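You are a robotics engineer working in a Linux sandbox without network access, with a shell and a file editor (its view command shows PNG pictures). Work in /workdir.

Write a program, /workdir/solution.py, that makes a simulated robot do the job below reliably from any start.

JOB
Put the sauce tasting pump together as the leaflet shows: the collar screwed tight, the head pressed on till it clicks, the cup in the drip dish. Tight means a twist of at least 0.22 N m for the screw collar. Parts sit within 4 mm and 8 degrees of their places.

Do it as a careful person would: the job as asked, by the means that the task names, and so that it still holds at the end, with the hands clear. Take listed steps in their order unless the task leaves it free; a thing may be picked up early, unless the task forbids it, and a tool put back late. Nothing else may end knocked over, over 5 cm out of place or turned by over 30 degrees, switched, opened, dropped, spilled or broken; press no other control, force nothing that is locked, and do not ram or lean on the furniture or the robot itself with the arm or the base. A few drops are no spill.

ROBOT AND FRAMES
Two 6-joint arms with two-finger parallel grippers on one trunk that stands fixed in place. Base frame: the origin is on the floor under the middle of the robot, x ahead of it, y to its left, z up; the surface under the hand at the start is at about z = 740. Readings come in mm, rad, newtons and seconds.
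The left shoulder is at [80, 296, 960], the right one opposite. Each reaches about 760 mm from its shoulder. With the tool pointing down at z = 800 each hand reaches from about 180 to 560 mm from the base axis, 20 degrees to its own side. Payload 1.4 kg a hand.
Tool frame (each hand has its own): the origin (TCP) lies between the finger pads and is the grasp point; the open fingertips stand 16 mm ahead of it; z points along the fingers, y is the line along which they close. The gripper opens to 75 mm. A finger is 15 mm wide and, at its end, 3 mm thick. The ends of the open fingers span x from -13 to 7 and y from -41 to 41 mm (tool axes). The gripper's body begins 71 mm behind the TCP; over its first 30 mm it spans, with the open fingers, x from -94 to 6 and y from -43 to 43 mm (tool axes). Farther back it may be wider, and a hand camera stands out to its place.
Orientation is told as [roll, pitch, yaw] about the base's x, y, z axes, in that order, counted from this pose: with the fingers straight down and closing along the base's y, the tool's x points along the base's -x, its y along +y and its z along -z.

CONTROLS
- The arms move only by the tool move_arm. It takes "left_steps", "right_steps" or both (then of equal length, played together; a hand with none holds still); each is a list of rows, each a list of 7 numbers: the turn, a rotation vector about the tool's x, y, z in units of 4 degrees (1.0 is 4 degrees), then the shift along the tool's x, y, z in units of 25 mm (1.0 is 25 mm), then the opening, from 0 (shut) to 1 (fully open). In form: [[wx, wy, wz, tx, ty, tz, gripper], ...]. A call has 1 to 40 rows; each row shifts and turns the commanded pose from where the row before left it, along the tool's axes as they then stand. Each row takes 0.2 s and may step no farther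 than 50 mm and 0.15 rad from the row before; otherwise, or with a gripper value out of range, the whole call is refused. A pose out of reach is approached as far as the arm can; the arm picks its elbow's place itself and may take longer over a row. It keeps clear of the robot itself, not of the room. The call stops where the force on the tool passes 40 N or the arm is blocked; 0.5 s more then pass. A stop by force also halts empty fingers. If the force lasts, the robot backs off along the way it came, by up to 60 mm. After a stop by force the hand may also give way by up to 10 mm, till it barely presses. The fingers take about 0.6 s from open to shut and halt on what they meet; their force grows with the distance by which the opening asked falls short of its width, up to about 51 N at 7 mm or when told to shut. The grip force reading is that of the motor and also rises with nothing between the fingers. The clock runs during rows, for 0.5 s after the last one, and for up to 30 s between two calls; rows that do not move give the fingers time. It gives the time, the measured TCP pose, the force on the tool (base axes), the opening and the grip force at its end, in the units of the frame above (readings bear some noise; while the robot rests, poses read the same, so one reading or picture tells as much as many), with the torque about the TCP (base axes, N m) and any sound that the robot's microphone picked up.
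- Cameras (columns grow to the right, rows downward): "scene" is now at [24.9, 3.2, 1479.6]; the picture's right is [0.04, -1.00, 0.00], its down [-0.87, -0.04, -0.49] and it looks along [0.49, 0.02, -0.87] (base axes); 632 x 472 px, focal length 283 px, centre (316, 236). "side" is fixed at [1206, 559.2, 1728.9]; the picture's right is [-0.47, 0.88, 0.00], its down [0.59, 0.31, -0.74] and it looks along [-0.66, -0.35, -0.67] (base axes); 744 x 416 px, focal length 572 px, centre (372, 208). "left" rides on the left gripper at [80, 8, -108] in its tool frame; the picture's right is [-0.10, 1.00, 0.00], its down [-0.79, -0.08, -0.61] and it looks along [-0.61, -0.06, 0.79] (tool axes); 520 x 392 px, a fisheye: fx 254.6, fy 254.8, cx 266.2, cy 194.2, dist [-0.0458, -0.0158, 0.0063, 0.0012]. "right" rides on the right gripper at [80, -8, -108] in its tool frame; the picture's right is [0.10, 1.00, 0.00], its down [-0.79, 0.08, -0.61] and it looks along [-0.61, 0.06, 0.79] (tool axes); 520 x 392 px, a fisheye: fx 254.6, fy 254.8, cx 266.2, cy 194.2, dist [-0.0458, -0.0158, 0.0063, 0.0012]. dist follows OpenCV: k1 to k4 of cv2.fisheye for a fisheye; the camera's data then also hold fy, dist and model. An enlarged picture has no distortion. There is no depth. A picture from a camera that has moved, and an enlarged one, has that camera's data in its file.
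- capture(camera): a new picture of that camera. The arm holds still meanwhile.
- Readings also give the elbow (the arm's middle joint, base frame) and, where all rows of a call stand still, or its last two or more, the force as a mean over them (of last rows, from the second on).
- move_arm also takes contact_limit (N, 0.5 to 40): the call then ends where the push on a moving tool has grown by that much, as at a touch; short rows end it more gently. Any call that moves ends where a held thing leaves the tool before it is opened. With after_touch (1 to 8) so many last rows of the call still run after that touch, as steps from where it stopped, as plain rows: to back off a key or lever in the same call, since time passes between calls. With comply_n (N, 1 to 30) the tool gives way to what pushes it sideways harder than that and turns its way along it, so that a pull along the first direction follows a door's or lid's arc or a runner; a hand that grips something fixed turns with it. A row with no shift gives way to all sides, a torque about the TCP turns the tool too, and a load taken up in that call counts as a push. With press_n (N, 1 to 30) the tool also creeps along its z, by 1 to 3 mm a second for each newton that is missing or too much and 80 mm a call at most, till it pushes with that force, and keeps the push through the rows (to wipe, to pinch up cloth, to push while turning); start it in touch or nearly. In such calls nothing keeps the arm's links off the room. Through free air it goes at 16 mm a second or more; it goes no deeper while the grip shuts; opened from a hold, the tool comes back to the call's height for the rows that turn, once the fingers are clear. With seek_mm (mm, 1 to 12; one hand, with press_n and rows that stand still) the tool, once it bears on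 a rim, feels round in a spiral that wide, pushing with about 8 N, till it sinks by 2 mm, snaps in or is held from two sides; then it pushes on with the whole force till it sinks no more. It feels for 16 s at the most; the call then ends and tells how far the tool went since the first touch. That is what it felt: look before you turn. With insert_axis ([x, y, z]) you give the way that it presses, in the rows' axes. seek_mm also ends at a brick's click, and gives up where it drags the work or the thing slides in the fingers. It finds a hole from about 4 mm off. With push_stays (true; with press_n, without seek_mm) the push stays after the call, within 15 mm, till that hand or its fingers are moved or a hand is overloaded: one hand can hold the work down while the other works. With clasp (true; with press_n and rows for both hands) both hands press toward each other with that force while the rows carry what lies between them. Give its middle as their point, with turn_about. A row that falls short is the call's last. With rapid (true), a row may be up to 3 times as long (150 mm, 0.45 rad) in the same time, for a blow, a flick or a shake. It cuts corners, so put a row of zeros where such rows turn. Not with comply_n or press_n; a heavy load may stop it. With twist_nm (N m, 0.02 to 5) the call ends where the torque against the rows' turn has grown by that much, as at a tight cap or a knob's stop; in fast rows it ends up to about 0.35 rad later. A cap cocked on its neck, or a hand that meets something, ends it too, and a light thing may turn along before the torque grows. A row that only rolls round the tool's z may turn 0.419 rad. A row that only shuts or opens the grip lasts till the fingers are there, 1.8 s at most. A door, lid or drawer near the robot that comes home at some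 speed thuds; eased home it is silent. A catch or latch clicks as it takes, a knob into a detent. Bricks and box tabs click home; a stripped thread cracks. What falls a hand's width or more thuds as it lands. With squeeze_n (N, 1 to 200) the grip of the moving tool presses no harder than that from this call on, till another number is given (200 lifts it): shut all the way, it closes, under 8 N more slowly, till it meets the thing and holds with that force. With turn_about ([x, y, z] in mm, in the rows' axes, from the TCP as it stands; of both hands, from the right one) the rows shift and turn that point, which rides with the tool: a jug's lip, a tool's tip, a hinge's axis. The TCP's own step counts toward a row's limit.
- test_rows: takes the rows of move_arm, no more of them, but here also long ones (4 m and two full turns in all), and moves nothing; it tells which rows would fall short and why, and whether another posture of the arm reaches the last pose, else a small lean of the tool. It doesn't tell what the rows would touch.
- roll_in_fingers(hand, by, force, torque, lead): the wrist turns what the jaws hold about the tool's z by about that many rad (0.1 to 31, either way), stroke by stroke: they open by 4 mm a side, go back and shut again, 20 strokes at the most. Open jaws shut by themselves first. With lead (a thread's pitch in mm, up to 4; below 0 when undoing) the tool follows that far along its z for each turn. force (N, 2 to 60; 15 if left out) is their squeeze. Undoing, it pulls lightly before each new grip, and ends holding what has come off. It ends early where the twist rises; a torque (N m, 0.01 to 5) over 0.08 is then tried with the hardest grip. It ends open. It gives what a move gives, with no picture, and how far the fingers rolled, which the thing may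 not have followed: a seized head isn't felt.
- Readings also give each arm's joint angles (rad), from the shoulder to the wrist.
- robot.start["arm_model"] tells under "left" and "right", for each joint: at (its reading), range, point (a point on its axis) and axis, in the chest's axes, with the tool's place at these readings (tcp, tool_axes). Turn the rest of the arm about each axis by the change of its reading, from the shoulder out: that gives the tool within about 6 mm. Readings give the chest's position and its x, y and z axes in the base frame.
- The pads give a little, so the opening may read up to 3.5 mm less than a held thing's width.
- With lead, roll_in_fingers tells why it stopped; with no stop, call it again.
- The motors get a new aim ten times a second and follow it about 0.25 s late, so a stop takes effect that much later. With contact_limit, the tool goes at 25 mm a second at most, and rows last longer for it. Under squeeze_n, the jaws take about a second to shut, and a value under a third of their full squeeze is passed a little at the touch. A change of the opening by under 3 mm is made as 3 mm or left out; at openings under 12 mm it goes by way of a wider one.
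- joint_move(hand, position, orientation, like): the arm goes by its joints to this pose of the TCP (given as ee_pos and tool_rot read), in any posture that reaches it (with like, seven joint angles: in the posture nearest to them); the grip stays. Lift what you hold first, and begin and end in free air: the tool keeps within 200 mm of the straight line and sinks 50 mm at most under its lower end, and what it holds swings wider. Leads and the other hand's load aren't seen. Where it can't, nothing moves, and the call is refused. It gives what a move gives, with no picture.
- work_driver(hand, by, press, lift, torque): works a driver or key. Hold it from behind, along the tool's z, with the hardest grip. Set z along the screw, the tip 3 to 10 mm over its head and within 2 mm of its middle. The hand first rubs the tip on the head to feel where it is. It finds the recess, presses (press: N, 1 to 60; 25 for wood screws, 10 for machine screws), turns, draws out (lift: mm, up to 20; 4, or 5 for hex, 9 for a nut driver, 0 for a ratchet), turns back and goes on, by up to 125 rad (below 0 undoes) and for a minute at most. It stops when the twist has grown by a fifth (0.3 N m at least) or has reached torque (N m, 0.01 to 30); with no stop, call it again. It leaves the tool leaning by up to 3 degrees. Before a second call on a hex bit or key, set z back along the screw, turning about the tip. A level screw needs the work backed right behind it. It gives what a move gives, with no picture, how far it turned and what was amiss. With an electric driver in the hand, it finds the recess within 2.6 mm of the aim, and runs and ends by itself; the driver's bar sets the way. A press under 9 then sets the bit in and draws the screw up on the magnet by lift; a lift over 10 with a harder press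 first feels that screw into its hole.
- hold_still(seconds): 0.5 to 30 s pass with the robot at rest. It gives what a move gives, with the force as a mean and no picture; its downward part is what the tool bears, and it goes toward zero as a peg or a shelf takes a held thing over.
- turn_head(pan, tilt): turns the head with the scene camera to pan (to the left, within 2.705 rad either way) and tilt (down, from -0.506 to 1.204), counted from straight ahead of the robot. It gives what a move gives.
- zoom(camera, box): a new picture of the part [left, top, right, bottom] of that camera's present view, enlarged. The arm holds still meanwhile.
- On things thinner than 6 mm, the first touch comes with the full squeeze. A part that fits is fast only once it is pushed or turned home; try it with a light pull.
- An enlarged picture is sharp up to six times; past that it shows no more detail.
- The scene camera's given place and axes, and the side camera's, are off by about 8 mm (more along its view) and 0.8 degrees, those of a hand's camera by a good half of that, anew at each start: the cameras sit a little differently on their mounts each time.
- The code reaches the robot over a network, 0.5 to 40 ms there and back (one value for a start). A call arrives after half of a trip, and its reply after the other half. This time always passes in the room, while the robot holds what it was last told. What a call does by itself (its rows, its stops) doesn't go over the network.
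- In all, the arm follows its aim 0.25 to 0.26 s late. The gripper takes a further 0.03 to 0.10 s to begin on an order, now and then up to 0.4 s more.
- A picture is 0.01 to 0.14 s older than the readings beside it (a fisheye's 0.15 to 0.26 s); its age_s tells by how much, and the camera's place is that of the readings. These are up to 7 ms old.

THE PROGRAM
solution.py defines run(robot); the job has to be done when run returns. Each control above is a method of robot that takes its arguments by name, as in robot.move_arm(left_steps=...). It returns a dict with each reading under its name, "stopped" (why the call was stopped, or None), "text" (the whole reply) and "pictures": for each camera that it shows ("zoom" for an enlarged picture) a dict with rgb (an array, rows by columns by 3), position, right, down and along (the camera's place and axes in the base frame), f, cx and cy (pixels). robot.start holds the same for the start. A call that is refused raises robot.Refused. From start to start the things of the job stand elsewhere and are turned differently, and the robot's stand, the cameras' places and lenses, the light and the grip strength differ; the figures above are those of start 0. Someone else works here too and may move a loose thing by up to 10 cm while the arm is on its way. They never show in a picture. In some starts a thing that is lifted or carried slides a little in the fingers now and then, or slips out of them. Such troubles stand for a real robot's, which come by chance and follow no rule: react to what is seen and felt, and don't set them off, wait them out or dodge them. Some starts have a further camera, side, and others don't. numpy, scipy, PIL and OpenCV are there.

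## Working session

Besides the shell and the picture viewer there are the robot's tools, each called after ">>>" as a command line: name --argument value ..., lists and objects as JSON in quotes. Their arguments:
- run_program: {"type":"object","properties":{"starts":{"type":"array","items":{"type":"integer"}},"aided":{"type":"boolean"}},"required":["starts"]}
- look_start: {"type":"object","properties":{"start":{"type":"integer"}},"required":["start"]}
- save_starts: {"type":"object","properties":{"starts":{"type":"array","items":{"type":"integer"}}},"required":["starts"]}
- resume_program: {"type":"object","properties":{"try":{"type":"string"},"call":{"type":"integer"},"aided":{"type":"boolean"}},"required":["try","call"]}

Start 0 reads:
t: 0.0
left_ee_pos: [311.5, 244.7, 986.5]
left_tool_rot: [0.0, -0.005, 0.001]
left_contact_force: [0.5, 0.4, 0.4]
left_wrist_torque: [-0.02, 0.03, -0.02]
left_opening: 74.9
left_grip_force: 0.0
left_joint angles: [0.187, 0.103, 0.0, 1.689, 1.344, 1.573, 0.188]
left_elbow: [106.2, 291.0, 1222.9]
right_ee_pos: [260.5, -78.8, 993.5]
right_tool_rot: [0.004, 0.003, 0.002]
right_contact_force: [-0.3, -0.7, -0.2]
right_wrist_torque: [-0.01, 0.01, 0.02]
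right_opening: 74.9
right_grip_force: 0.1
right_joint angles: [0.733, 0.222, 0.0, 1.527, 1.395, 1.567, 0.733]
right_elbow: [118.0, -248.1, 1218.1]
chest position: [0.0, -0.0, 960.0]
chest axes: [[1.0, 0.0, 0.0], [0.0, 1.0, 0.0], [0.0, 0.0, 1.0]]
head pan, tilt: [0.045, 1.059]
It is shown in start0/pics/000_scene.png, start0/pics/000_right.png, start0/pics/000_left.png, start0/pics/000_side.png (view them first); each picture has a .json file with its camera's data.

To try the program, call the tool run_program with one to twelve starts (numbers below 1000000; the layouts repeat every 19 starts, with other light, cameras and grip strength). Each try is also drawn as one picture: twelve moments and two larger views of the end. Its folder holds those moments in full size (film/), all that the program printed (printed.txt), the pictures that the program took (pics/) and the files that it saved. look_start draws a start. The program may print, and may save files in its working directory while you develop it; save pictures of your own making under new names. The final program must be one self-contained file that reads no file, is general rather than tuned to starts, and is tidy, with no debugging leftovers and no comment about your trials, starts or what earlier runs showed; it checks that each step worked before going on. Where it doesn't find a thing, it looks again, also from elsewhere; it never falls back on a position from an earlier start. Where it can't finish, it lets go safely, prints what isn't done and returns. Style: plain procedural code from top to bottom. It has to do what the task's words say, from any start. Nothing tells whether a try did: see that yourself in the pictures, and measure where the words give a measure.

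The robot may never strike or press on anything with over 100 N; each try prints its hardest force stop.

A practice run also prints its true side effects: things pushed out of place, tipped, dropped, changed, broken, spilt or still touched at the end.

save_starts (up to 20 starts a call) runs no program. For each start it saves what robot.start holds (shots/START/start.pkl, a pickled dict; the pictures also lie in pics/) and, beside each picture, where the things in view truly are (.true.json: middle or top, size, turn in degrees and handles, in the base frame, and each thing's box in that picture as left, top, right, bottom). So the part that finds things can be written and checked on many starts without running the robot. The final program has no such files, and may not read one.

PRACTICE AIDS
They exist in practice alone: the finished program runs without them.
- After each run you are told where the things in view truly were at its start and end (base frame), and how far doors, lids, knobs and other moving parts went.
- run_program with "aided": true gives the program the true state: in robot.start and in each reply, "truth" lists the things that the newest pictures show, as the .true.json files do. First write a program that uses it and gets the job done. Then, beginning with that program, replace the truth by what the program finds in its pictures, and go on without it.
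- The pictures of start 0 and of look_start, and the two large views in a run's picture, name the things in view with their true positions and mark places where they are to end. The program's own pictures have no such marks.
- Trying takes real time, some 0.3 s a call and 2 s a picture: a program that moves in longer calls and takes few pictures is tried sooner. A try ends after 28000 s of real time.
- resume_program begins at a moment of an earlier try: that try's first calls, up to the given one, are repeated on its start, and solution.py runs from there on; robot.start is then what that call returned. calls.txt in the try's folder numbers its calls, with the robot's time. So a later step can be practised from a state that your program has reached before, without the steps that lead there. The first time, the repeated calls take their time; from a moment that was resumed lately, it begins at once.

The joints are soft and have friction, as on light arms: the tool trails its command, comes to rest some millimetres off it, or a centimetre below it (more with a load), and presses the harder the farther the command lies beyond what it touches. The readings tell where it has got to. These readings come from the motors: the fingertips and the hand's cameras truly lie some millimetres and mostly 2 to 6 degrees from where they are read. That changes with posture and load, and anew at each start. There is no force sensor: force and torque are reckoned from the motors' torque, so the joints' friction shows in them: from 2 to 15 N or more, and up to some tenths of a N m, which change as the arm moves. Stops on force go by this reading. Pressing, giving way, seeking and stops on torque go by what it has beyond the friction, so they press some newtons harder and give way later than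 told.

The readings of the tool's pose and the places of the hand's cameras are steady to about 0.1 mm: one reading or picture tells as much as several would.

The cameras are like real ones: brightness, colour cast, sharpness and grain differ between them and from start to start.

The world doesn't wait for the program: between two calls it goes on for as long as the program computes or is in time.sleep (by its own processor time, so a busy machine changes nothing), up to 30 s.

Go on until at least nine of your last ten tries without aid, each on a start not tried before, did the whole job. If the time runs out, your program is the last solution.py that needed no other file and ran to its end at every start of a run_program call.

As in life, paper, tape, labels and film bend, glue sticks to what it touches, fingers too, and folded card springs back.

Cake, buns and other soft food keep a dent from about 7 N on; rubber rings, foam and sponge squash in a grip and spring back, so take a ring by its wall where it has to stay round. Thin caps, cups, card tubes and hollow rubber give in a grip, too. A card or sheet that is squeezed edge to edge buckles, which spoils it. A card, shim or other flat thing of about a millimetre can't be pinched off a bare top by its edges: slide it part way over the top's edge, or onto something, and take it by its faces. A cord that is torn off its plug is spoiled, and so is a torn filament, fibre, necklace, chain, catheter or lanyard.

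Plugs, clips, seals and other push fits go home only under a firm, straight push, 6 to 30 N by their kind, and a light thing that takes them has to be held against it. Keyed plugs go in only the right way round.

```bash
cd /workdir; ls -laR . | head -50; for f in start0/pics/*.json; do echo $f; cat $f; echo; done; nproc; python3 -V
```

```text
.:
total 16
drwxr-xr-x  4 agent agent 4096 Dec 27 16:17 .
drwxr-xr-x 22 root  root  4096 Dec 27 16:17 ..
drwxr-xr-x  2 agent agent 4096 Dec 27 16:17 pics
drwxr-xr-x  3 agent agent 4096 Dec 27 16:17 start0

./pics:
total 8
drwxr-xr-x 2 agent agent 4096 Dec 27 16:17 .
drwxr-xr-x 4 agent agent 4096 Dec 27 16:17 ..

./start0:
total 12
drwxr-xr-x 3 agent agent 4096 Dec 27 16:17 .
drwxr-xr-x 4 agent agent 4096 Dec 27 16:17 ..
drwxr-xr-x 2 agent agent 4096 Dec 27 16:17 pics

./start0/pics:
total 1468
drwxr-xr-x 2 agent agent   4096 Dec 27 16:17 .
drwxr-xr-x 3 agent agent   4096 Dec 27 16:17 ..
-rw-r--r-- 1 agent agent    273 Jan  1  1970 000_left.json
-rw-r--r-- 1 agent agent 319088 Jan  1  1970 000_left.png
-rw-r--r-- 1 agent agent    271 Jan  1  1970 000_right.json
-rw-r--r-- 1 agent agent 288447 Jan  1  1970 000_right.png
-rw-r--r-- 1 agent agent    191 Jan  1  1970 000_scene.json
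-rw-r--r-- 1 agent agent 424383 Jan  1  1970 000_scene.png
-rw-r--r-- 1 agent agent    194 Jan  1  1970 000_side.json
-rw-r--r-- 1 agent agent 438751 Jan  1  1970 000_side.png
start0/pics/000_left.json
{"position": [230.4, 252.0, 1094.5], "right": [0.0963, 0.9954, 0.0013], "down": [0.7841, -0.0766, 0.616], "along": [0.6132, -0.0583, -0.7878], "f": 254.6, "cx": 266.2, "cy": 194.2, "fy": 254.8, "dist": [-0.0458, -0.0158, 0.0063, 0.0012], "model": "fisheye", "age_s": 0.196}
start0/pics/000_right.json
{"position": [181.5, -86.2, 1101.8], "right": [-0.0985, 0.9951, 0.0038], "down": [0.7885, 0.0757, 0.6103], "along": [0.607, 0.0631, -0.7922], "f": 254.6, "cx": 266.2, "cy": 194.2, "fy": 254.8, "dist": [-0.0458, -0.0158, 0.0063, 0.0012], "model": "fisheye", "age_s": 0.17}
start0/pics/000_scene.json
{"position": [24.9, 3.2, 1479.6], "right": [0.0449, -0.999, 0.0], "down": [-0.8709, -0.0391, -0.4899], "along": [0.4894, 0.022, -0.8718], "f": 282.8, "cx": 316.0, "cy": 236.0, "age_s": 0.025}
start0/pics/000_side.json
{"position": [1206.0, 559.2, 1728.9], "right": [-0.4691, 0.8831, 0.0], "down": [0.59, 0.3134, -0.7441], "along": [-0.6572, -0.3491, -0.668], "f": 571.5, "cx": 372.0, "cy": 208.0, "age_s": 0.048}
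2
Python 3.13.15
```

View /workdir/start0/pics/000_scene.png

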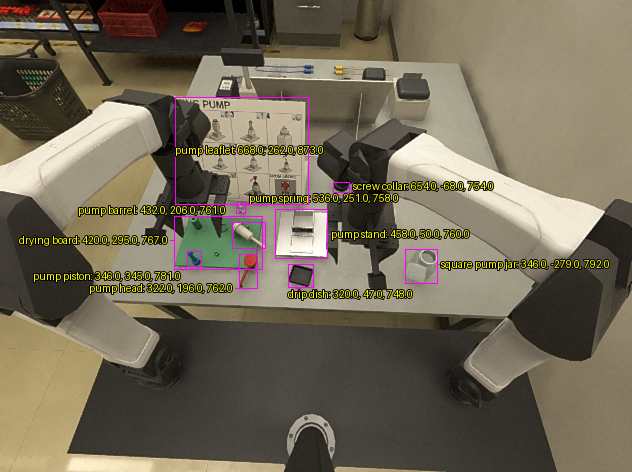

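View /workdir/start0/pics/000_right.png

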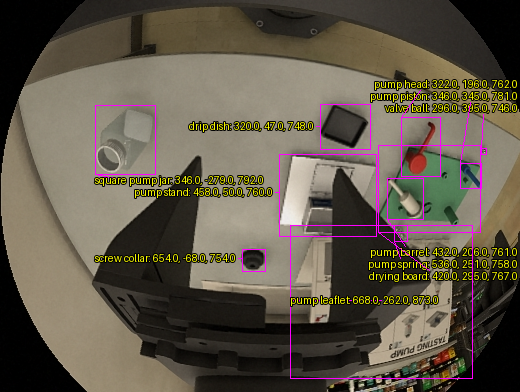

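View /workdir/start0/pics/000_left.png

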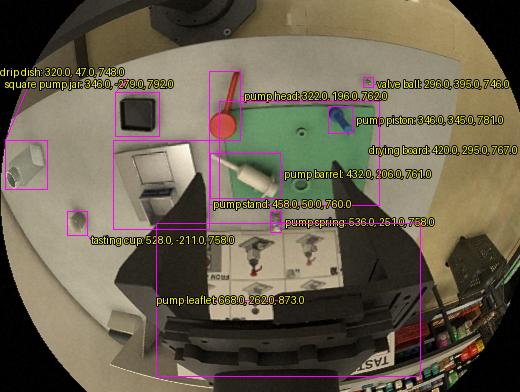

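View /workdir/start0/pics/000_side.png

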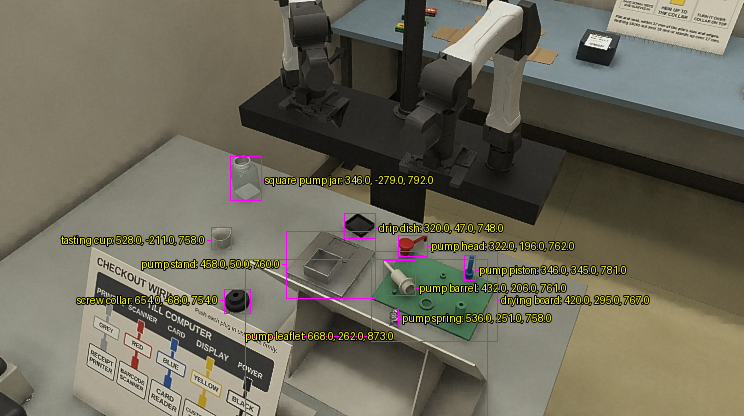

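```bash
cd /workdir; cat > solution.py <<'E'
import numpy as np
from PIL import Image
def run(robot):
    print({k:(v if k not in('pictures',) else list(v)) for k,v in robot.start.items()})
    print([m for m in dir(robot) if not m.startswith('_')])
    r=robot.move_arm(left_steps=[[0,0,0,1,1.8,-0.4,1]]*5,right_steps=[[0,0,0,0.7,-1.8,-0.4,1]]*6 if 0 else [[0,0,0,0.7,-1.9,-0.4,1]]*5)
    print(r['text'])
    r=robot.capture(camera='scene')
    print(r['text'])
    for i,b in enumerate([[170,90,320,205],[170,90,250,150],[235,90,315,150],[170,140,250,205],[235,140,315,205],[170,200,280,290],[260,200,370,290],[370,170,480,290]]):
        r=robot.zoom(camera='scene',box=b)
        print(r['text'])
E
```

```text
(no output)
```

>>> run_program --starts '[0]' --aided true

```text
start 0: the program crashed; ended at 0 s after 1 calls; force stops 0; side effects: none; picture: runs/001_start0/film.png
truly, at the start (base frame, mm): square pump jar middle [346.0, -279.0, 792.0], turned 164.0 degrees; pump barrel middle [432.0, 206.0, 761.0], turned 148.0 degrees; valve ball middle [296.0, 395.0, 746.0], turned 151.0 degrees; pump spring middle [536.0, 251.0, 758.0], turned 106.0 degrees; pump piston middle [346.0, 345.0, 781.0], turned -146.0 degrees; drip dish middle [320.0, 47.0, 748.0], turned 77.0 degrees; tasting cup middle [528.0, -211.0, 758.0], turned -43.0 degrees; screw collar middle [654.0, -68.0, 754.0], turned -55.0 degrees; pump head middle [322.0, 196.0, 762.0], turned -109.0 degrees; drying board middle [420.0, 295.0, 767.0], turned -90.0 degrees; pump stand middle [458.0, 50.0, 760.0], turned -90.0 degrees; pump leaflet middle [668.0, 262.0, 873.0], turned -91.0 degrees
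truly, at the end (base frame, mm): square pump jar middle [346.0, -279.0, 792.0], turned 164.0 degrees; pump barrel middle [432.0, 206.0, 761.0], turned 148.0 degrees; valve ball middle [296.0, 395.0, 746.0], turned 151.0 degrees; pump spring middle [536.0, 251.0, 758.0], turned 106.0 degrees; pump piston middle [346.0, 345.0, 781.0], turned -146.0 degrees; drip dish middle [320.0, 47.0, 748.0], turned 77.0 degrees; tasting cup middle [528.0, -211.0, 758.0], turned -43.0 degrees; screw collar middle [654.0, -68.0, 754.0], turned -55.0 degrees; pump head middle [322.0, 196.0, 762.0], turned -109.0 degrees; drying board middle [420.0, 295.0, 767.0], turned -90.0 degrees; pump stand middle [458.0, 50.0, 760.0], turned -90.0 degrees; pump leaflet middle [668.0, 262.0, 873.0], turned -91.0 degrees
nd', 'centre': [458.0, 50.0, 760.0], 'size': [150.0, 155.0, 40.0], 'yaw': -90.0, 'tilt': 0, 'foot_top_z': [740.0, 780.0]}, {'name': 'pump leaflet', 'centre': [668.0, 262.0, 873.0], 'size': [420.0, 193.0, 265.0], 'yaw': -91.0, 'tilt': 0, 'foot_top_z': [740.0, 1005.0]}], 'pictures': ['scene', 'right', 'left', 'side'], 'arm_model': {'left': {'at': [0.1864, 0.1028, 0.0, 1.69018, 1.34373, 1.57237, 0.1878], 'range': [[-2.58309, 3.01942], [-1.53589, 2.05949], [0.0, 0.0], [0.03491, 3.05433], [-1.53589, 1.53589], [0.03491, 3.10669], [-2.05949, 2.05949]], 'point': [[60.0, 300.0, -40.9], [79.6, 296.3, 0.0], [79.6, 296.3, 0.0], [106.3, 291.2, 262.6], [354.1, 244.5, 267.1], [393.3, 237.2, 193.3], [354.6, 244.5, 157.8]], 'axis': [[0.0, 0.0, -1.0], [0.1853, 0.9827, 0.0], [0.0, 0.0, 0.0], [0.1853, 0.9827, 0.0], [0.1853, 0.9827, 0.0], [0.9827, -0.1853, 0.0048], [-0.005, -0.0007, 1.0]], 'slides': [False, False, False, False, False, False, False], 'tcp': [311.3, 244.5, 26.6], 'tool_axes': [[-1.0, -0.0015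, -0.005], [-0.0015, 1.0, 0.0007], [0.005, 0.0007, -1.0]]}, 'right': {'at': [0.73339, 0.22078, 0.0, 1.52681, 1.39382, 1.56643, 0.73251], 'range': [[-2.58309, 3.01942], [-1.53589, 2.05949], [0.0, 0.0], [0.03491, 3.05433], [-1.53589, 1.53589], [0.03491, 3.10669], [-2.05949, 2.05949]], 'point': [[60.0, -300.0, -40.9], [74.8, -286.6, 0.0], [74.8, -286.6, 0.0], [117.8, -247.9, 257.6], [304.8, -79.4, 273.5], [334.2, -52.9, 199.5], [304.7, -79.3, 164.2]], 'axis': [[0.0, 0.0, 1.0], [-0.6694, 0.7429, 0.0], [0.0, 0.0, 0.0], [-0.6694, 0.7429, 0.0], [-0.6694, 0.7429, 0.0], [-0.7429, -0.6694, -0.0001], [-0.0028, 0.0033, -1.0]], 'slides': [False, False, False, False, False, False, False], 'tcp': [260.4, -78.9, 33.4], 'tool_axes': [[-1.0, -0.001, 0.0028], [-0.001, 1.0, 0.0033], [-0.0028, 0.0033, -1.0]]}}}
['Refused', 'start']
Traceback (most recent call last):
  File "solution.py", line 6, in run
    r=robot.move_arm(left_steps=[[0,0,0,1,1.8,-0.4,1]]*5,right_steps=[[0,0,0,0.7,-1.8,-0.4,1]]*6 if 0 else [[0,0,0,0.7,-1.9,-0.4,1]]*5)
Refused: row 1 steps farther than a row can; nothing moved
```

>>> save_starts --starts '[0,1,2,3,4,5,6,7,8,9,10,11,12,13,14,15,16,17,18]'

```text
shots/0: start.pkl, pics/000_scene.true.json, pics/000_right.true.json, pics/000_left.true.json, pics/000_side.true.json
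shots/1: start.pkl, pics/000_scene.true.json, pics/000_right.true.json, pics/000_left.true.json, pics/000_side.true.json
shots/2: start.pkl, pics/000_scene.true.json, pics/000_right.true.json, pics/000_left.true.json, pics/000_side.true.json
shots/3: start.pkl, pics/000_scene.true.json, pics/000_right.true.json, pics/000_left.true.json, pics/000_side.true.json
shots/4: start.pkl, pics/000_scene.true.json, pics/000_right.true.json, pics/000_left.true.json, pics/000_side.true.json
shots/5: start.pkl, pics/000_scene.true.json, pics/000_right.true.json, pics/000_left.true.json, pics/000_side.true.json
shots/6: start.pkl, pics/000_scene.true.json, pics/000_right.true.json, pics/000_left.true.json, pics/000_side.true.json
shots/7: start.pkl, pics/000_scene.true.json, pics/000_right.true.json, pics/000_left.true.json, pics/000_side.true.json
shots/8: start.pkl, pics/000_scene.true.json, pics/000_right.true.json, pics/000_left.true.json, pics/000_side.true.json
shots/9: start.pkl, pics/000_scene.true.json, pics/000_right.true.json, pics/000_left.true.json, pics/000_side.true.json
shots/10: start.pkl, pics/000_scene.true.json, pics/000_right.true.json, pics/000_left.true.json, pics/000_side.true.json
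shots/11: start.pkl, pics/000_scene.true.json, pics/000_right.true.json, pics/000_left.true.json, pics/000_side.true.json
shots/12: start.pkl, pics/000_scene.true.json, pics/000_right.true.json, pics/000_left.true.json, pics/000_side.true.json
shots/13: start.pkl, pics/000_scene.true.json, pics/000_right.true.json, pics/000_left.true.json, pics/000_side.true.json
shots/14: start.pkl, pics/000_scene.true.json, pics/000_right.true.json, pics/000_left.true.json, pics/000_side.true.json
shots/15: start.pkl, pics/000_scene.true.json, pics/000_right.true.json, pics/000_left.true.json, pics/000_side.true.json
shots/16: start.pkl, pics/000_scene.true.json, pics/000_right.true.json, pics/000_left.true.json, pics/000_side.true.json
shots/17: start.pkl, pics/000_scene.true.json, pics/000_right.true.json, pics/000_left.true.json, pics/000_side.true.json
shots/18: start.pkl, pics/000_scene.true.json, pics/000_right.true.json, pics/000_left.true.json, pics/000_side.true.json
```

```bash
cd /workdir; cat runs/001_start0/printed.txt | head -c 5000; echo; ls runs/001_start0 shots/1 shots/1/pics; cat shots/0/pics/000_scene.true.json; python3 - <<'E'
import pickle,json,glob
for s in range(19):
    d=pickle.load(open(f'shots/{s}/start.pkl','rb'))
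    print(s,list(d['pictures']),d['left_ee_pos'],d['right_ee_pos'],d['head pan, tilt'] if 'head pan, tilt' in d else '', d['pictures']['scene']['position'],d['pictures']['scene']['f'])
print(d.keys())
E
```

```text
{'stopped': None, 'text': 't: 0.0\nleft_ee_pos: [311.5, 244.7, 986.5]\nleft_tool_rot: [0.0, -0.005, 0.001]\nleft_contact_force: [0.5, 0.4, 0.4]\nleft_wrist_torque: [-0.02, 0.03, -0.02]\nleft_opening: 74.9\nleft_grip_force: 0.0\nleft_joint angles: [0.187, 0.103, 0.0, 1.689, 1.344, 1.573, 0.188]\nleft_elbow: [106.2, 291.0, 1222.9]\nright_ee_pos: [260.5, -78.8, 993.5]\nright_tool_rot: [0.004, 0.003, 0.002]\nright_contact_force: [-0.3, -0.7, -0.2]\nright_wrist_torque: [-0.01, 0.01, 0.02]\nright_opening: 74.9\nright_grip_force: 0.1\nright_joint angles: [0.733, 0.222, 0.0, 1.527, 1.395, 1.567, 0.733]\nright_elbow: [118.0, -248.1, 1218.1]\nchest position: [0.0, -0.0, 960.0]\nchest axes: [[1.0, 0.0, 0.0], [0.0, 1.0, 0.0], [0.0, 0.0, 1.0]]\nhead pan, tilt: [0.045, 1.059]', 't': 0.0, 'left_ee_pos': [311.5, 244.7, 986.5], 'left_tool_rot': [0.0, -0.005, 0.001], 'left_contact_force': [0.5, 0.4, 0.4], 'left_wrist_torque': [-0.02, 0.03, -0.02], 'left_opening': 74.9, 'left_grip_force': 0.0, 'left_joint angles': [0.187, 0.103, 0.0, 1.689, 1.344, 1.573, 0.188], 'left_elbow': [106.2, 291.0, 1222.9], 'right_ee_pos': [260.5, -78.8, 993.5], 'right_tool_rot': [0.004, 0.003, 0.002], 'right_contact_force': [-0.3, -0.7, -0.2], 'right_wrist_torque': [-0.01, 0.01, 0.02], 'right_opening': 74.9, 'right_grip_force': 0.1, 'right_joint angles': [0.733, 0.222, 0.0, 1.527, 1.395, 1.567, 0.733], 'right_elbow': [118.0, -248.1, 1218.1], 'chest position': [0.0, -0.0, 960.0], 'chest axes': [[1.0, 0.0, 0.0], [0.0, 1.0, 0.0], [0.0, 0.0, 1.0]], 'head pan, tilt': [0.045, 1.059], 'truth': [{'name': 'square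 pump jar', 'centre': [346.0, -279.0, 792.0], 'size': [56.0, 56.0, 105.0], 'yaw': 164.0, 'tilt': 0, 'foot_top_z': [740.0, 845.0]}, {'name': 'pump barrel', 'centre': [432.0, 206.0, 761.0], 'size': [41.0, 41.0, 112.0], 'yaw': 148.0, 'tilt': 81, 'foot_top_z': [732.0, 791.0]}, {'name': 'valve ball', 'centre': [296.0, 395.0, 746.0], 'size': [12.0, 12.0, 12.0], 'yaw': 151.0, 'tilt': 0, 'foot_top_z': [740.0, 752.0]}, {'name': 'pump spring', 'centre': [536.0, 251.0, 758.0], 'size': [18.0, 18.0, 36.0], 'yaw': 106.0, 'tilt': 0, 'foot_top_z': [740.0, 776.0]}, {'name': 'pump piston', 'centre': [346.0, 345.0, 781.0], 'size': [20.0, 20.0, 67.0], 'yaw': -146.0, 'tilt': 0, 'foot_top_z': [748.0, 815.0]}, {'name': 'drip dish', 'centre': [320.0, 47.0, 748.0], 'size': [60.0, 52.0, 16.0], 'yaw': 77.0, 'tilt': 0, 'foot_top_z': [740.0, 756.0]}, {'name': 'tasting cup', 'centre': [528.0, -211.0, 758.0], 'size': [45.0, 43.0, 36.0], 'yaw': -43.0, 'tilt': 0, 'foot_top_z': [740.0, 776.0]}, {'name': 'screw collar', 'centre': [654.0, -68.0, 754.0], 'size': [52.0, 52.0, 29.0], 'yaw': -55.0, 'tilt': 0, 'foot_top_z': [740.0, 769.0]}, {'name': 'pump head', 'centre': [322.0, 196.0, 762.0], 'size': [38.0, 95.0, 32.0], 'yaw': -109.0, 'tilt': 7, 'foot_top_z': [740.0, 783.0]}, {'name': 'drying board', 'centre': [420.0, 295.0, 767.0], 'size': [230.0, 170.0, 54.0], 'yaw': -90.0, 'tilt': 0, 'foot_top_z': [740.0, 794.0]}, {'name': 'pump stand', 'centre': [458.0, 50.0, 760.0], 'size': [150.0, 155.0, 40.0], 'yaw': -90.0, 'tilt': 0, 'foot_top_z': [740.0, 780.0]}, {'name': 'pump leaflet', 'centre': [668.0, 262.0, 873.0], 'size': [420.0, 193.0, 265.0], 'yaw': -91.0, 'tilt': 0, 'foot_top_z': [740.0, 1005.0]}], 'pictures': ['scene', 'right', 'left', 'side'], 'arm_model': {'left': {'at': [0.1864, 0.1028, 0.0, 1.69018, 1.34373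, 1.57237, 0.1878], 'range': [[-2.58309, 3.01942], [-1.53589, 2.05949], [0.0, 0.0], [0.03491, 3.05433], [-1.53589, 1.53589], [0.03491, 3.10669], [-2.05949, 2.05949]], 'point': [[60.0, 300.0, -40.9], [79.6, 296.3, 0.0], [79.6, 296.3, 0.0], [106.3, 291.2, 262.6], [354.1, 244.5, 267.1], [393.3, 237.2, 193.3], [354.6, 244.5, 157.8]], 'axis': [[0.0, 0.0, -1.0], [0.1853, 0.9827, 0.0], [0.0, 0.0, 0.0], [0.1853, 0.9827, 0.0], [0.1853, 0.9827, 0.0], [0.9827, -0.1853, 0.0048], [-0.005, -0.0007, 1.0]], 'slides': [False, False, False, False, False, False, False], 'tcp': [311.3, 244.5, 26.6], 'tool_axes': [[-1.0, -0.0015, -0.005], [-0.0015, 1.0, 0.0007], [0.005, 0.0007, -1.0]]}, 'right': {'at': [0.73339, 0.22078, 0.0, 1.52681, 1.39382, 1.56643, 0.73251], 'range': [[-2.58309, 3.01942], [-1.53589, 2.05949], [0.0, 0.0], [0.03491, 3.05433], [-1.53589, 1.53589], [0.03491, 3.10669], [-2.05949, 2.05949]], 'point': [[60.0, -300.0, -40.9], [74.8, -286.6, 0.0], [74.8, -286.6, 0.0], [117.8, -247.9, 257.6], [304.8, -79.4, 273.5], [334.2, -52.9, 199.5], [304.7, -79.3, 164.2]], 'axis': [[0.0, 0.0, 1.0], [-0.6694, 0.7429, 0.0], [0.0, 0.0, 0.0], [-0.6694, 0.7429, 0.0], [-0.6694, 0.7429, 0.0], [-0.7429, -0.6694, -0.0001], [-0.0028, 0.0033, -1.0]], 'slides': [False, False, False, False, False, False, False], 'tcp': [260.4, -78.9, 33.4], 'tool_axes': [[-1.0, -0.001, 0.0028], [-0.001, 1.0, 0.0033], [-0.0028, 0.0033, -1.0]]}}}
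['Refused', 'start']
Traceback (most recent call last):
runs/001_start0:
film
film.png
pics
printed.txt
solution.py

shots/1:
pics
start.pkl

shots/1/pics:
000_left.json
000_left.png
000_left.true.json
000_right.json
000_right.png
000_right.true.json
000_scene.json
000_scene.png
000_scene.true.json
000_side.json
000_side.png
000_side.true.json
{"time_s": 0.0, "things": [{"name": "square pump jar", "centre": [346.0, -279.0, 792.0], "size": [56.0, 56.0, 105.0], "yaw": 164.0, "tilt": 0, "foot_top_z": [740.0, 845.0], "box": [405, 249, 437, 283]}, {"name": "pump barrel", "centre": [432.0, 206.0, 761.0], "size": [41.0, 41.0, 112.0], "yaw": 148.0, "tilt": 81, "foot_top_z": [732.0, 791.0], "box": [232, 222, 265, 248]}, {"name": "valve ball", "centre": [296.0, 395.0, 746.0], "size": [12.0, 12.0, 12.0], "yaw": 151.0, "tilt": 0, "foot_top_z": [740.0, 752.0]}, {"name": "pump spring", "centre": [536.0, 251.0, 758.0], "size": [18.0, 18.0, 36.0], "yaw": 106.0, "tilt": 0, "foot_top_z": [740.0, 776.0], "box": [236, 202, 245, 213]}, {"name": "pump piston", "centre": [346.0, 345.0, 781.0], "size": [20.0, 20.0, 67.0], "yaw": -146.0, "tilt": 0, "foot_top_z": [748.0, 815.0], "box": [187, 251, 201, 266]}, {"name": "drip dish", "centre": [320.0, 47.0, 748.0], "size": [60.0, 52.0, 16.0], "yaw": 77.0, "tilt": 0, "foot_top_z": [740.0, 756.0], "box": [288, 264, 313, 287]}, {"name": "tasting cup", "centre": [528.0, -211.0, 758.0], "size": [45.0, 43.0, 36.0], "yaw": -43.0, "tilt": 0, "foot_top_z": [740.0, 776.0]}, {"name": "screw collar", "centre": [654.0, -68.0, 754.0], "size": [52.0, 52.0, 29.0], "yaw": -55.0, "tilt": 0, "foot_top_z": [740.0, 769.0], "box": [333, 182, 349, 192]}, {"name": "pump head", "centre": [322.0, 196.0, 762.0], "size": [38.0, 95.0, 32.0], "yaw": -109.0, "tilt": 7, "foot_top_z":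 [740.0, 783.0], "box": [239, 254, 257, 288]}, {"name": "drying board", "centre": [420.0, 295.0, 767.0], "size": [230.0, 170.0, 54.0], "yaw": -90.0, "tilt": 0, "foot_top_z": [740.0, 794.0], "box": [174, 216, 262, 269]}, {"name": "pump stand", "centre": [458.0, 50.0, 760.0], "size": [150.0, 155.0, 40.0], "yaw": -90.0, "tilt": 0, "foot_top_z": [740.0, 780.0], "box": [275, 209, 327, 258]}, {"name": "pump leaflet", "centre": [668.0, 262.0, 873.0], "size": [420.0, 193.0, 265.0], "yaw": -91.0, "tilt": 0, "foot_top_z": [740.0, 1005.0], "box": [175, 97, 308, 204]}]}0 ['scene', 'right', 'left', 'side'] [311.5, 244.7, 986.5] [260.5, -78.8, 993.5] [0.045, 1.059] [  24.9    3.2 1479.6] 282.8
1 ['scene', 'right', 'left', 'side'] [279.4, 436.0, 959.5] [241.3, -489.9, 958.0] [0.082, 1.182] [  15.     5.  1471.5] 283.9
2 ['scene', 'right', 'left', 'side'] [348.7, 186.2, 958.8] [355.4, -169.0, 958.3] [0.243, 1.143] [  16.5   15.5 1473.9] 283.9
3 ['scene', 'right', 'left', 'side'] [293.1, 354.5, 958.6] [272.3, -6.4, 957.1] [0.279, 1.173] [  13.6   17.  1472. ] 326.9
4 ['scene', 'right', 'left', 'side'] [255.7, 93.5, 1023.4] [323.3, -225.6, 1009.0] [-0.084, 1.058] [  24.9   -5.9 1479.8] 328.6
5 ['scene', 'right', 'left', 'side'] [318.1, 99.7, 982.3] [306.4, -132.9, 993.8] [-0.197, 1.107] [  20.1  -13.2 1476.4] 295.0
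6 ['scene', 'right', 'left', 'side'] [310.2, 127.2, 958.5] [310.2, -121.1, 958.5] [0.033, 1.094] [  22.3    2.2 1477.2] 294.3
7 ['scene', 'right', 'left', 'side'] [318.9, 233.9, 958.8] [271.8, -20.1, 958.1] [0.276, 1.058] [  22.3   19.3 1479.7] 266.7
8 ['scene', 'right', 'left', 'side'] [317.6, 105.1, 958.3] [292.2, -161.8, 1010.5] [-0.276, 1.1] [  19.3  -18.4 1476.8] 246.0
9 ['scene', 'right', 'left', 'side'] [283.1, 274.7, 1027.5] [300.3, -400.6, 956.8] [0.407, 0.915] [  31.7   33.5 1486.1] 317.1
10 ['scene', 'right', 'left', 'side'] [303.4, 140.1, 993.2] [304.8, -136.6, 958.6] [-0.166, 1.114] [  19.9  -11.1 1475.9] 254.2
11 ['scene', 'right', 'left', 'side'] [295.5, 154.6, 996.0] [304.5, -135.1, 958.4] [0.127, 1.07] [  23.6    9.  1478.9] 316.5
12 ['scene', 'right', 'left', 'side'] [304.9, 137.1, 958.8] [307.4, -127.7, 958.4] [-0.023, 1.07] [  24.3   -1.6 1478.9] 245.6
13 ['scene', 'right', 'left', 'side'] [313.1, 118.8, 958.2] [351.8, -178.5, 958.0] [0.223, 1.201] [  12.2   13.3 1470.5] 267.4
14 ['scene', 'right', 'left', 'side'] [311.1, 123.6, 993.1] [306.1, -544.6, 959.8] [-0.361, 1.129] [  15.3  -23.1 1474.8] 238.5
15 ['scene', 'right', 'left', 'side'] [306.6, 133.5, 1014.5] [299.4, -145.6, 1009.2] [0.152, 1.121] [  19.5   10.  1475.4] 262.1
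16 ['scene', 'right', 'left', 'side'] [218.3, 508.9, 958.8] [295.2, -411.8, 956.1] [-0.098, 1.103] [  21.4   -6.6 1476.7] 276.1
17 ['scene', 'right', 'left', 'side'] [311.6, 118.3, 990.2] [314.9, -111.4, 958.7] [0.223, 1.136] [  17.3   14.4 1474.4] 287.2
18 ['scene', 'right', 'left', 'side'] [327.1, 222.3, 1003.5] [297.0, -406.2, 978.1] [0.384, 1.042] [  20.9   27.1 1480.9] 285.7
dict_keys(['stopped', 'text', 't', 'left_ee_pos', 'left_tool_rot', 'left_contact_force', 'left_wrist_torque', 'left_opening', 'left_grip_force', 'left_joint angles', 'left_elbow', 'right_ee_pos', 'right_tool_rot', 'right_contact_force', 'right_wrist_torque', 'right_opening', 'right_grip_force', 'right_joint angles', 'right_elbow', 'chest position', 'chest axes', 'head pan, tilt', 'pictures', 'arm_model'])
```

```bash
cd /workdir; cat > solution.py <<'E'
import numpy as np
from PIL import Image
def run(robot):
    r=robot.move_arm(left_steps=[[0,0,0,0.7,1.5,-0.3,1]]*6,right_steps=[[0,0,0,0.3,-1.8,-0.3,1]]*6)
    print(r['text'])
    r=robot.capture(camera='scene')
    print(r['text'])
    for i,b in enumerate([[170,90,320,205],[170,90,250,150],[235,90,315,150],[170,140,250,205],[235,140,315,205],[170,200,280,290],[260,200,370,290],[370,170,480,290]]):
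        r=robot.zoom(camera='scene',box=b)
        print(r['text'])
E
```

```text
(no output)
```

>>> run_program --starts '[0]'

```text
start 0: the program ran to its end; ended at 2 s after 10 calls; force stops 0; side effects: none; picture: runs/003_start0/film.png
truly, at the start (base frame, mm): square pump jar middle [346.0, -279.0, 792.0], turned 164.0 degrees; pump barrel middle [432.0, 206.0, 761.0], turned 148.0 degrees; valve ball middle [296.0, 395.0, 746.0], turned 151.0 degrees; pump spring middle [536.0, 251.0, 758.0], turned 106.0 degrees; pump piston middle [346.0, 345.0, 781.0], turned -146.0 degrees; drip dish middle [320.0, 47.0, 748.0], turned 77.0 degrees; tasting cup middle [528.0, -211.0, 758.0], turned -43.0 degrees; screw collar middle [654.0, -68.0, 754.0], turned -55.0 degrees; pump head middle [322.0, 196.0, 762.0], turned -109.0 degrees; drying board middle [420.0, 295.0, 767.0], turned -90.0 degrees; pump stand middle [458.0, 50.0, 760.0], turned -90.0 degrees; pump leaflet middle [668.0, 262.0, 873.0], turned -91.0 degrees
truly, at the end (base frame, mm): square pump jar middle [346.0, -279.0, 792.0], turned 164.0 degrees; pump barrel middle [432.0, 206.0, 761.0], turned 148.0 degrees; valve ball middle [296.0, 395.0, 746.0], turned 151.0 degrees; pump spring middle [536.0, 251.0, 758.0], turned 106.0 degrees; pump piston middle [346.0, 345.0, 781.0], turned -146.0 degrees; drip dish middle [320.0, 47.0, 748.0], turned 77.0 degrees; tasting cup middle [528.0, -211.0, 758.0], turned -43.0 degrees; screw collar middle [654.0, -68.0, 754.0], turned -55.0 degrees; pump head middle [322.0, 196.0, 762.0], turned -109.0 degrees; drying board middle [420.0, 295.0, 767.0], turned -90.0 degrees
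t: 1.8
left_ee_pos: [204.4, 470.5, 1030.8]
left_tool_rot: [0.009, 0.0, 0.002]
left_contact_force: [-2.7, -3.2, -3.6]
left_wrist_torque: [0.04, -0.02, 0.01]
left_opening: 74.9
left_grip_force: 0.1
left_joint angles: [-0.733, -0.056, 0.0, 1.677, 1.513, 1.576, -0.73]
left_elbow: [63.8, 303.0, 1223.8]
right_ee_pos: [225.4, -306.1, 1027.4]
right_tool_rot: [-0.009, 0.0, -0.002]
right_contact_force: [2.8, 0.4, 1.7]
right_wrist_torque: [-0.06, -0.03, -0.06]
right_opening: 74.9
right_grip_force: 0.1
right_joint angles: [-0.021, -0.222, 0.0, 1.833, 1.529, 1.58, -0.019]
right_elbow: [21.9, -298.9, 1218.0]
right hand out of reach, approached as far as the arm can: row 6 (row 6: joint 4 at its end (1 is at the shoulder); short by 47.0 mm and 0.0 rad)
left joints allow a turn about the tool's z of: [1.047, -2.793]
right joints allow a turn about the tool's z of: [0.698, -0.524]
chest position: [0.0, -0.0, 960.0]
chest axes: [[1.0, 0.0, 0.0], [0.0, 1.0, 0.0], [0.0, 0.0, 1.0]]
head pan, tilt: [0.045, 1.059]
taken
4.10 times; it has an f, cx and cy of its own
7.87 times; it has an f, cx and cy of its own
7.87 times; it has an f, cx and cy of its own
7.26 times; it has an f, cx and cy of its own
7.26 times; it has an f, cx and cy of its own
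5.25 times; it has an f, cx and cy of its own
5.25 times; it has an f, cx and cy of its own
3.93 times; it has an f, cx and cy of its own
```

View /workdir/runs/003_start0/pics/003_zoom.png

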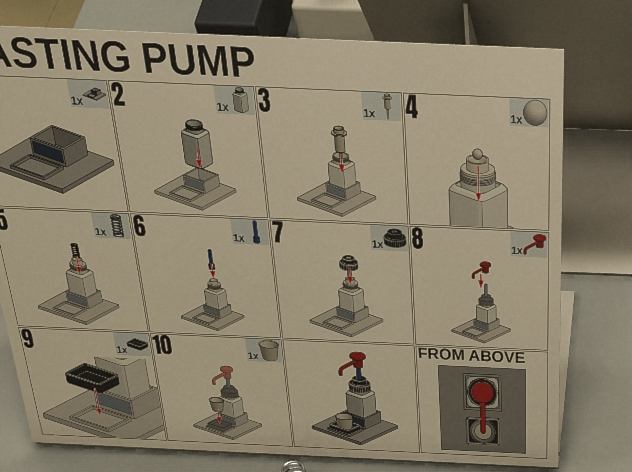

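View /workdir/runs/003_start0/pics/002_scene.png

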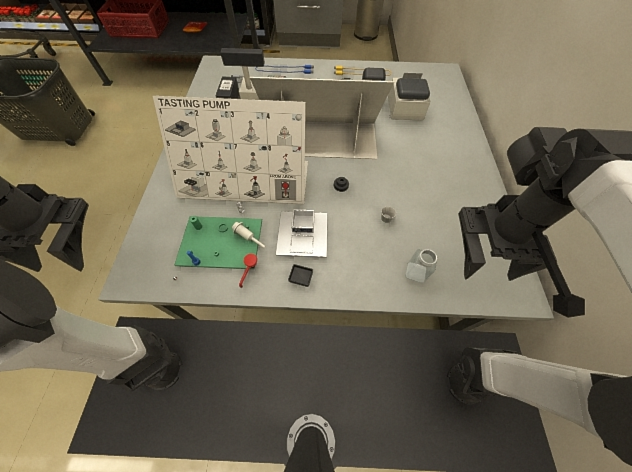

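```bash
cd /workdir; cat > mont.py <<'E'
import sys
from PIL import Image, ImageDraw
def mont(files,out,cols=2,w=None,label=True):
    ims=[Image.open(f).convert('RGB') if isinstance(f,str) else Image.fromarray(f) for f in files]
    if w: ims=[i.resize((w,int(i.height*w/i.width)),Image.LANCZOS) for i in ims]
    W=max(i.width for i in ims);H=max(i.height for i in ims)
    rows=(len(ims)+cols-1)//cols
    M=Image.new('RGB',(W*cols,H*rows))
    for k,i in enumerate(ims):
        M.paste(i,(k%cols*W,k//cols*H))
        if label and isinstance(files[k],str): ImageDraw.Draw(M).text((k%cols*W+2,k//cols*H+2),files[k].replace('runs/','').replace('pics/','')[-34:],fill=(255,255,0))
    M.save(out)
if __name__=='__main__':
    mont(sys.argv[4:],sys.argv[1],int(sys.argv[2]),int(sys.argv[3]) or None)
E
python3 mont.py m.png 2 0 runs/003_start0/pics/00[4-7]_zoom.png; python3 mont.py m2.png 2 0 runs/003_start0/pics/00[89]_zoom.png runs/003_start0/pics/010_zoom.png
```

```text
(no output)
```

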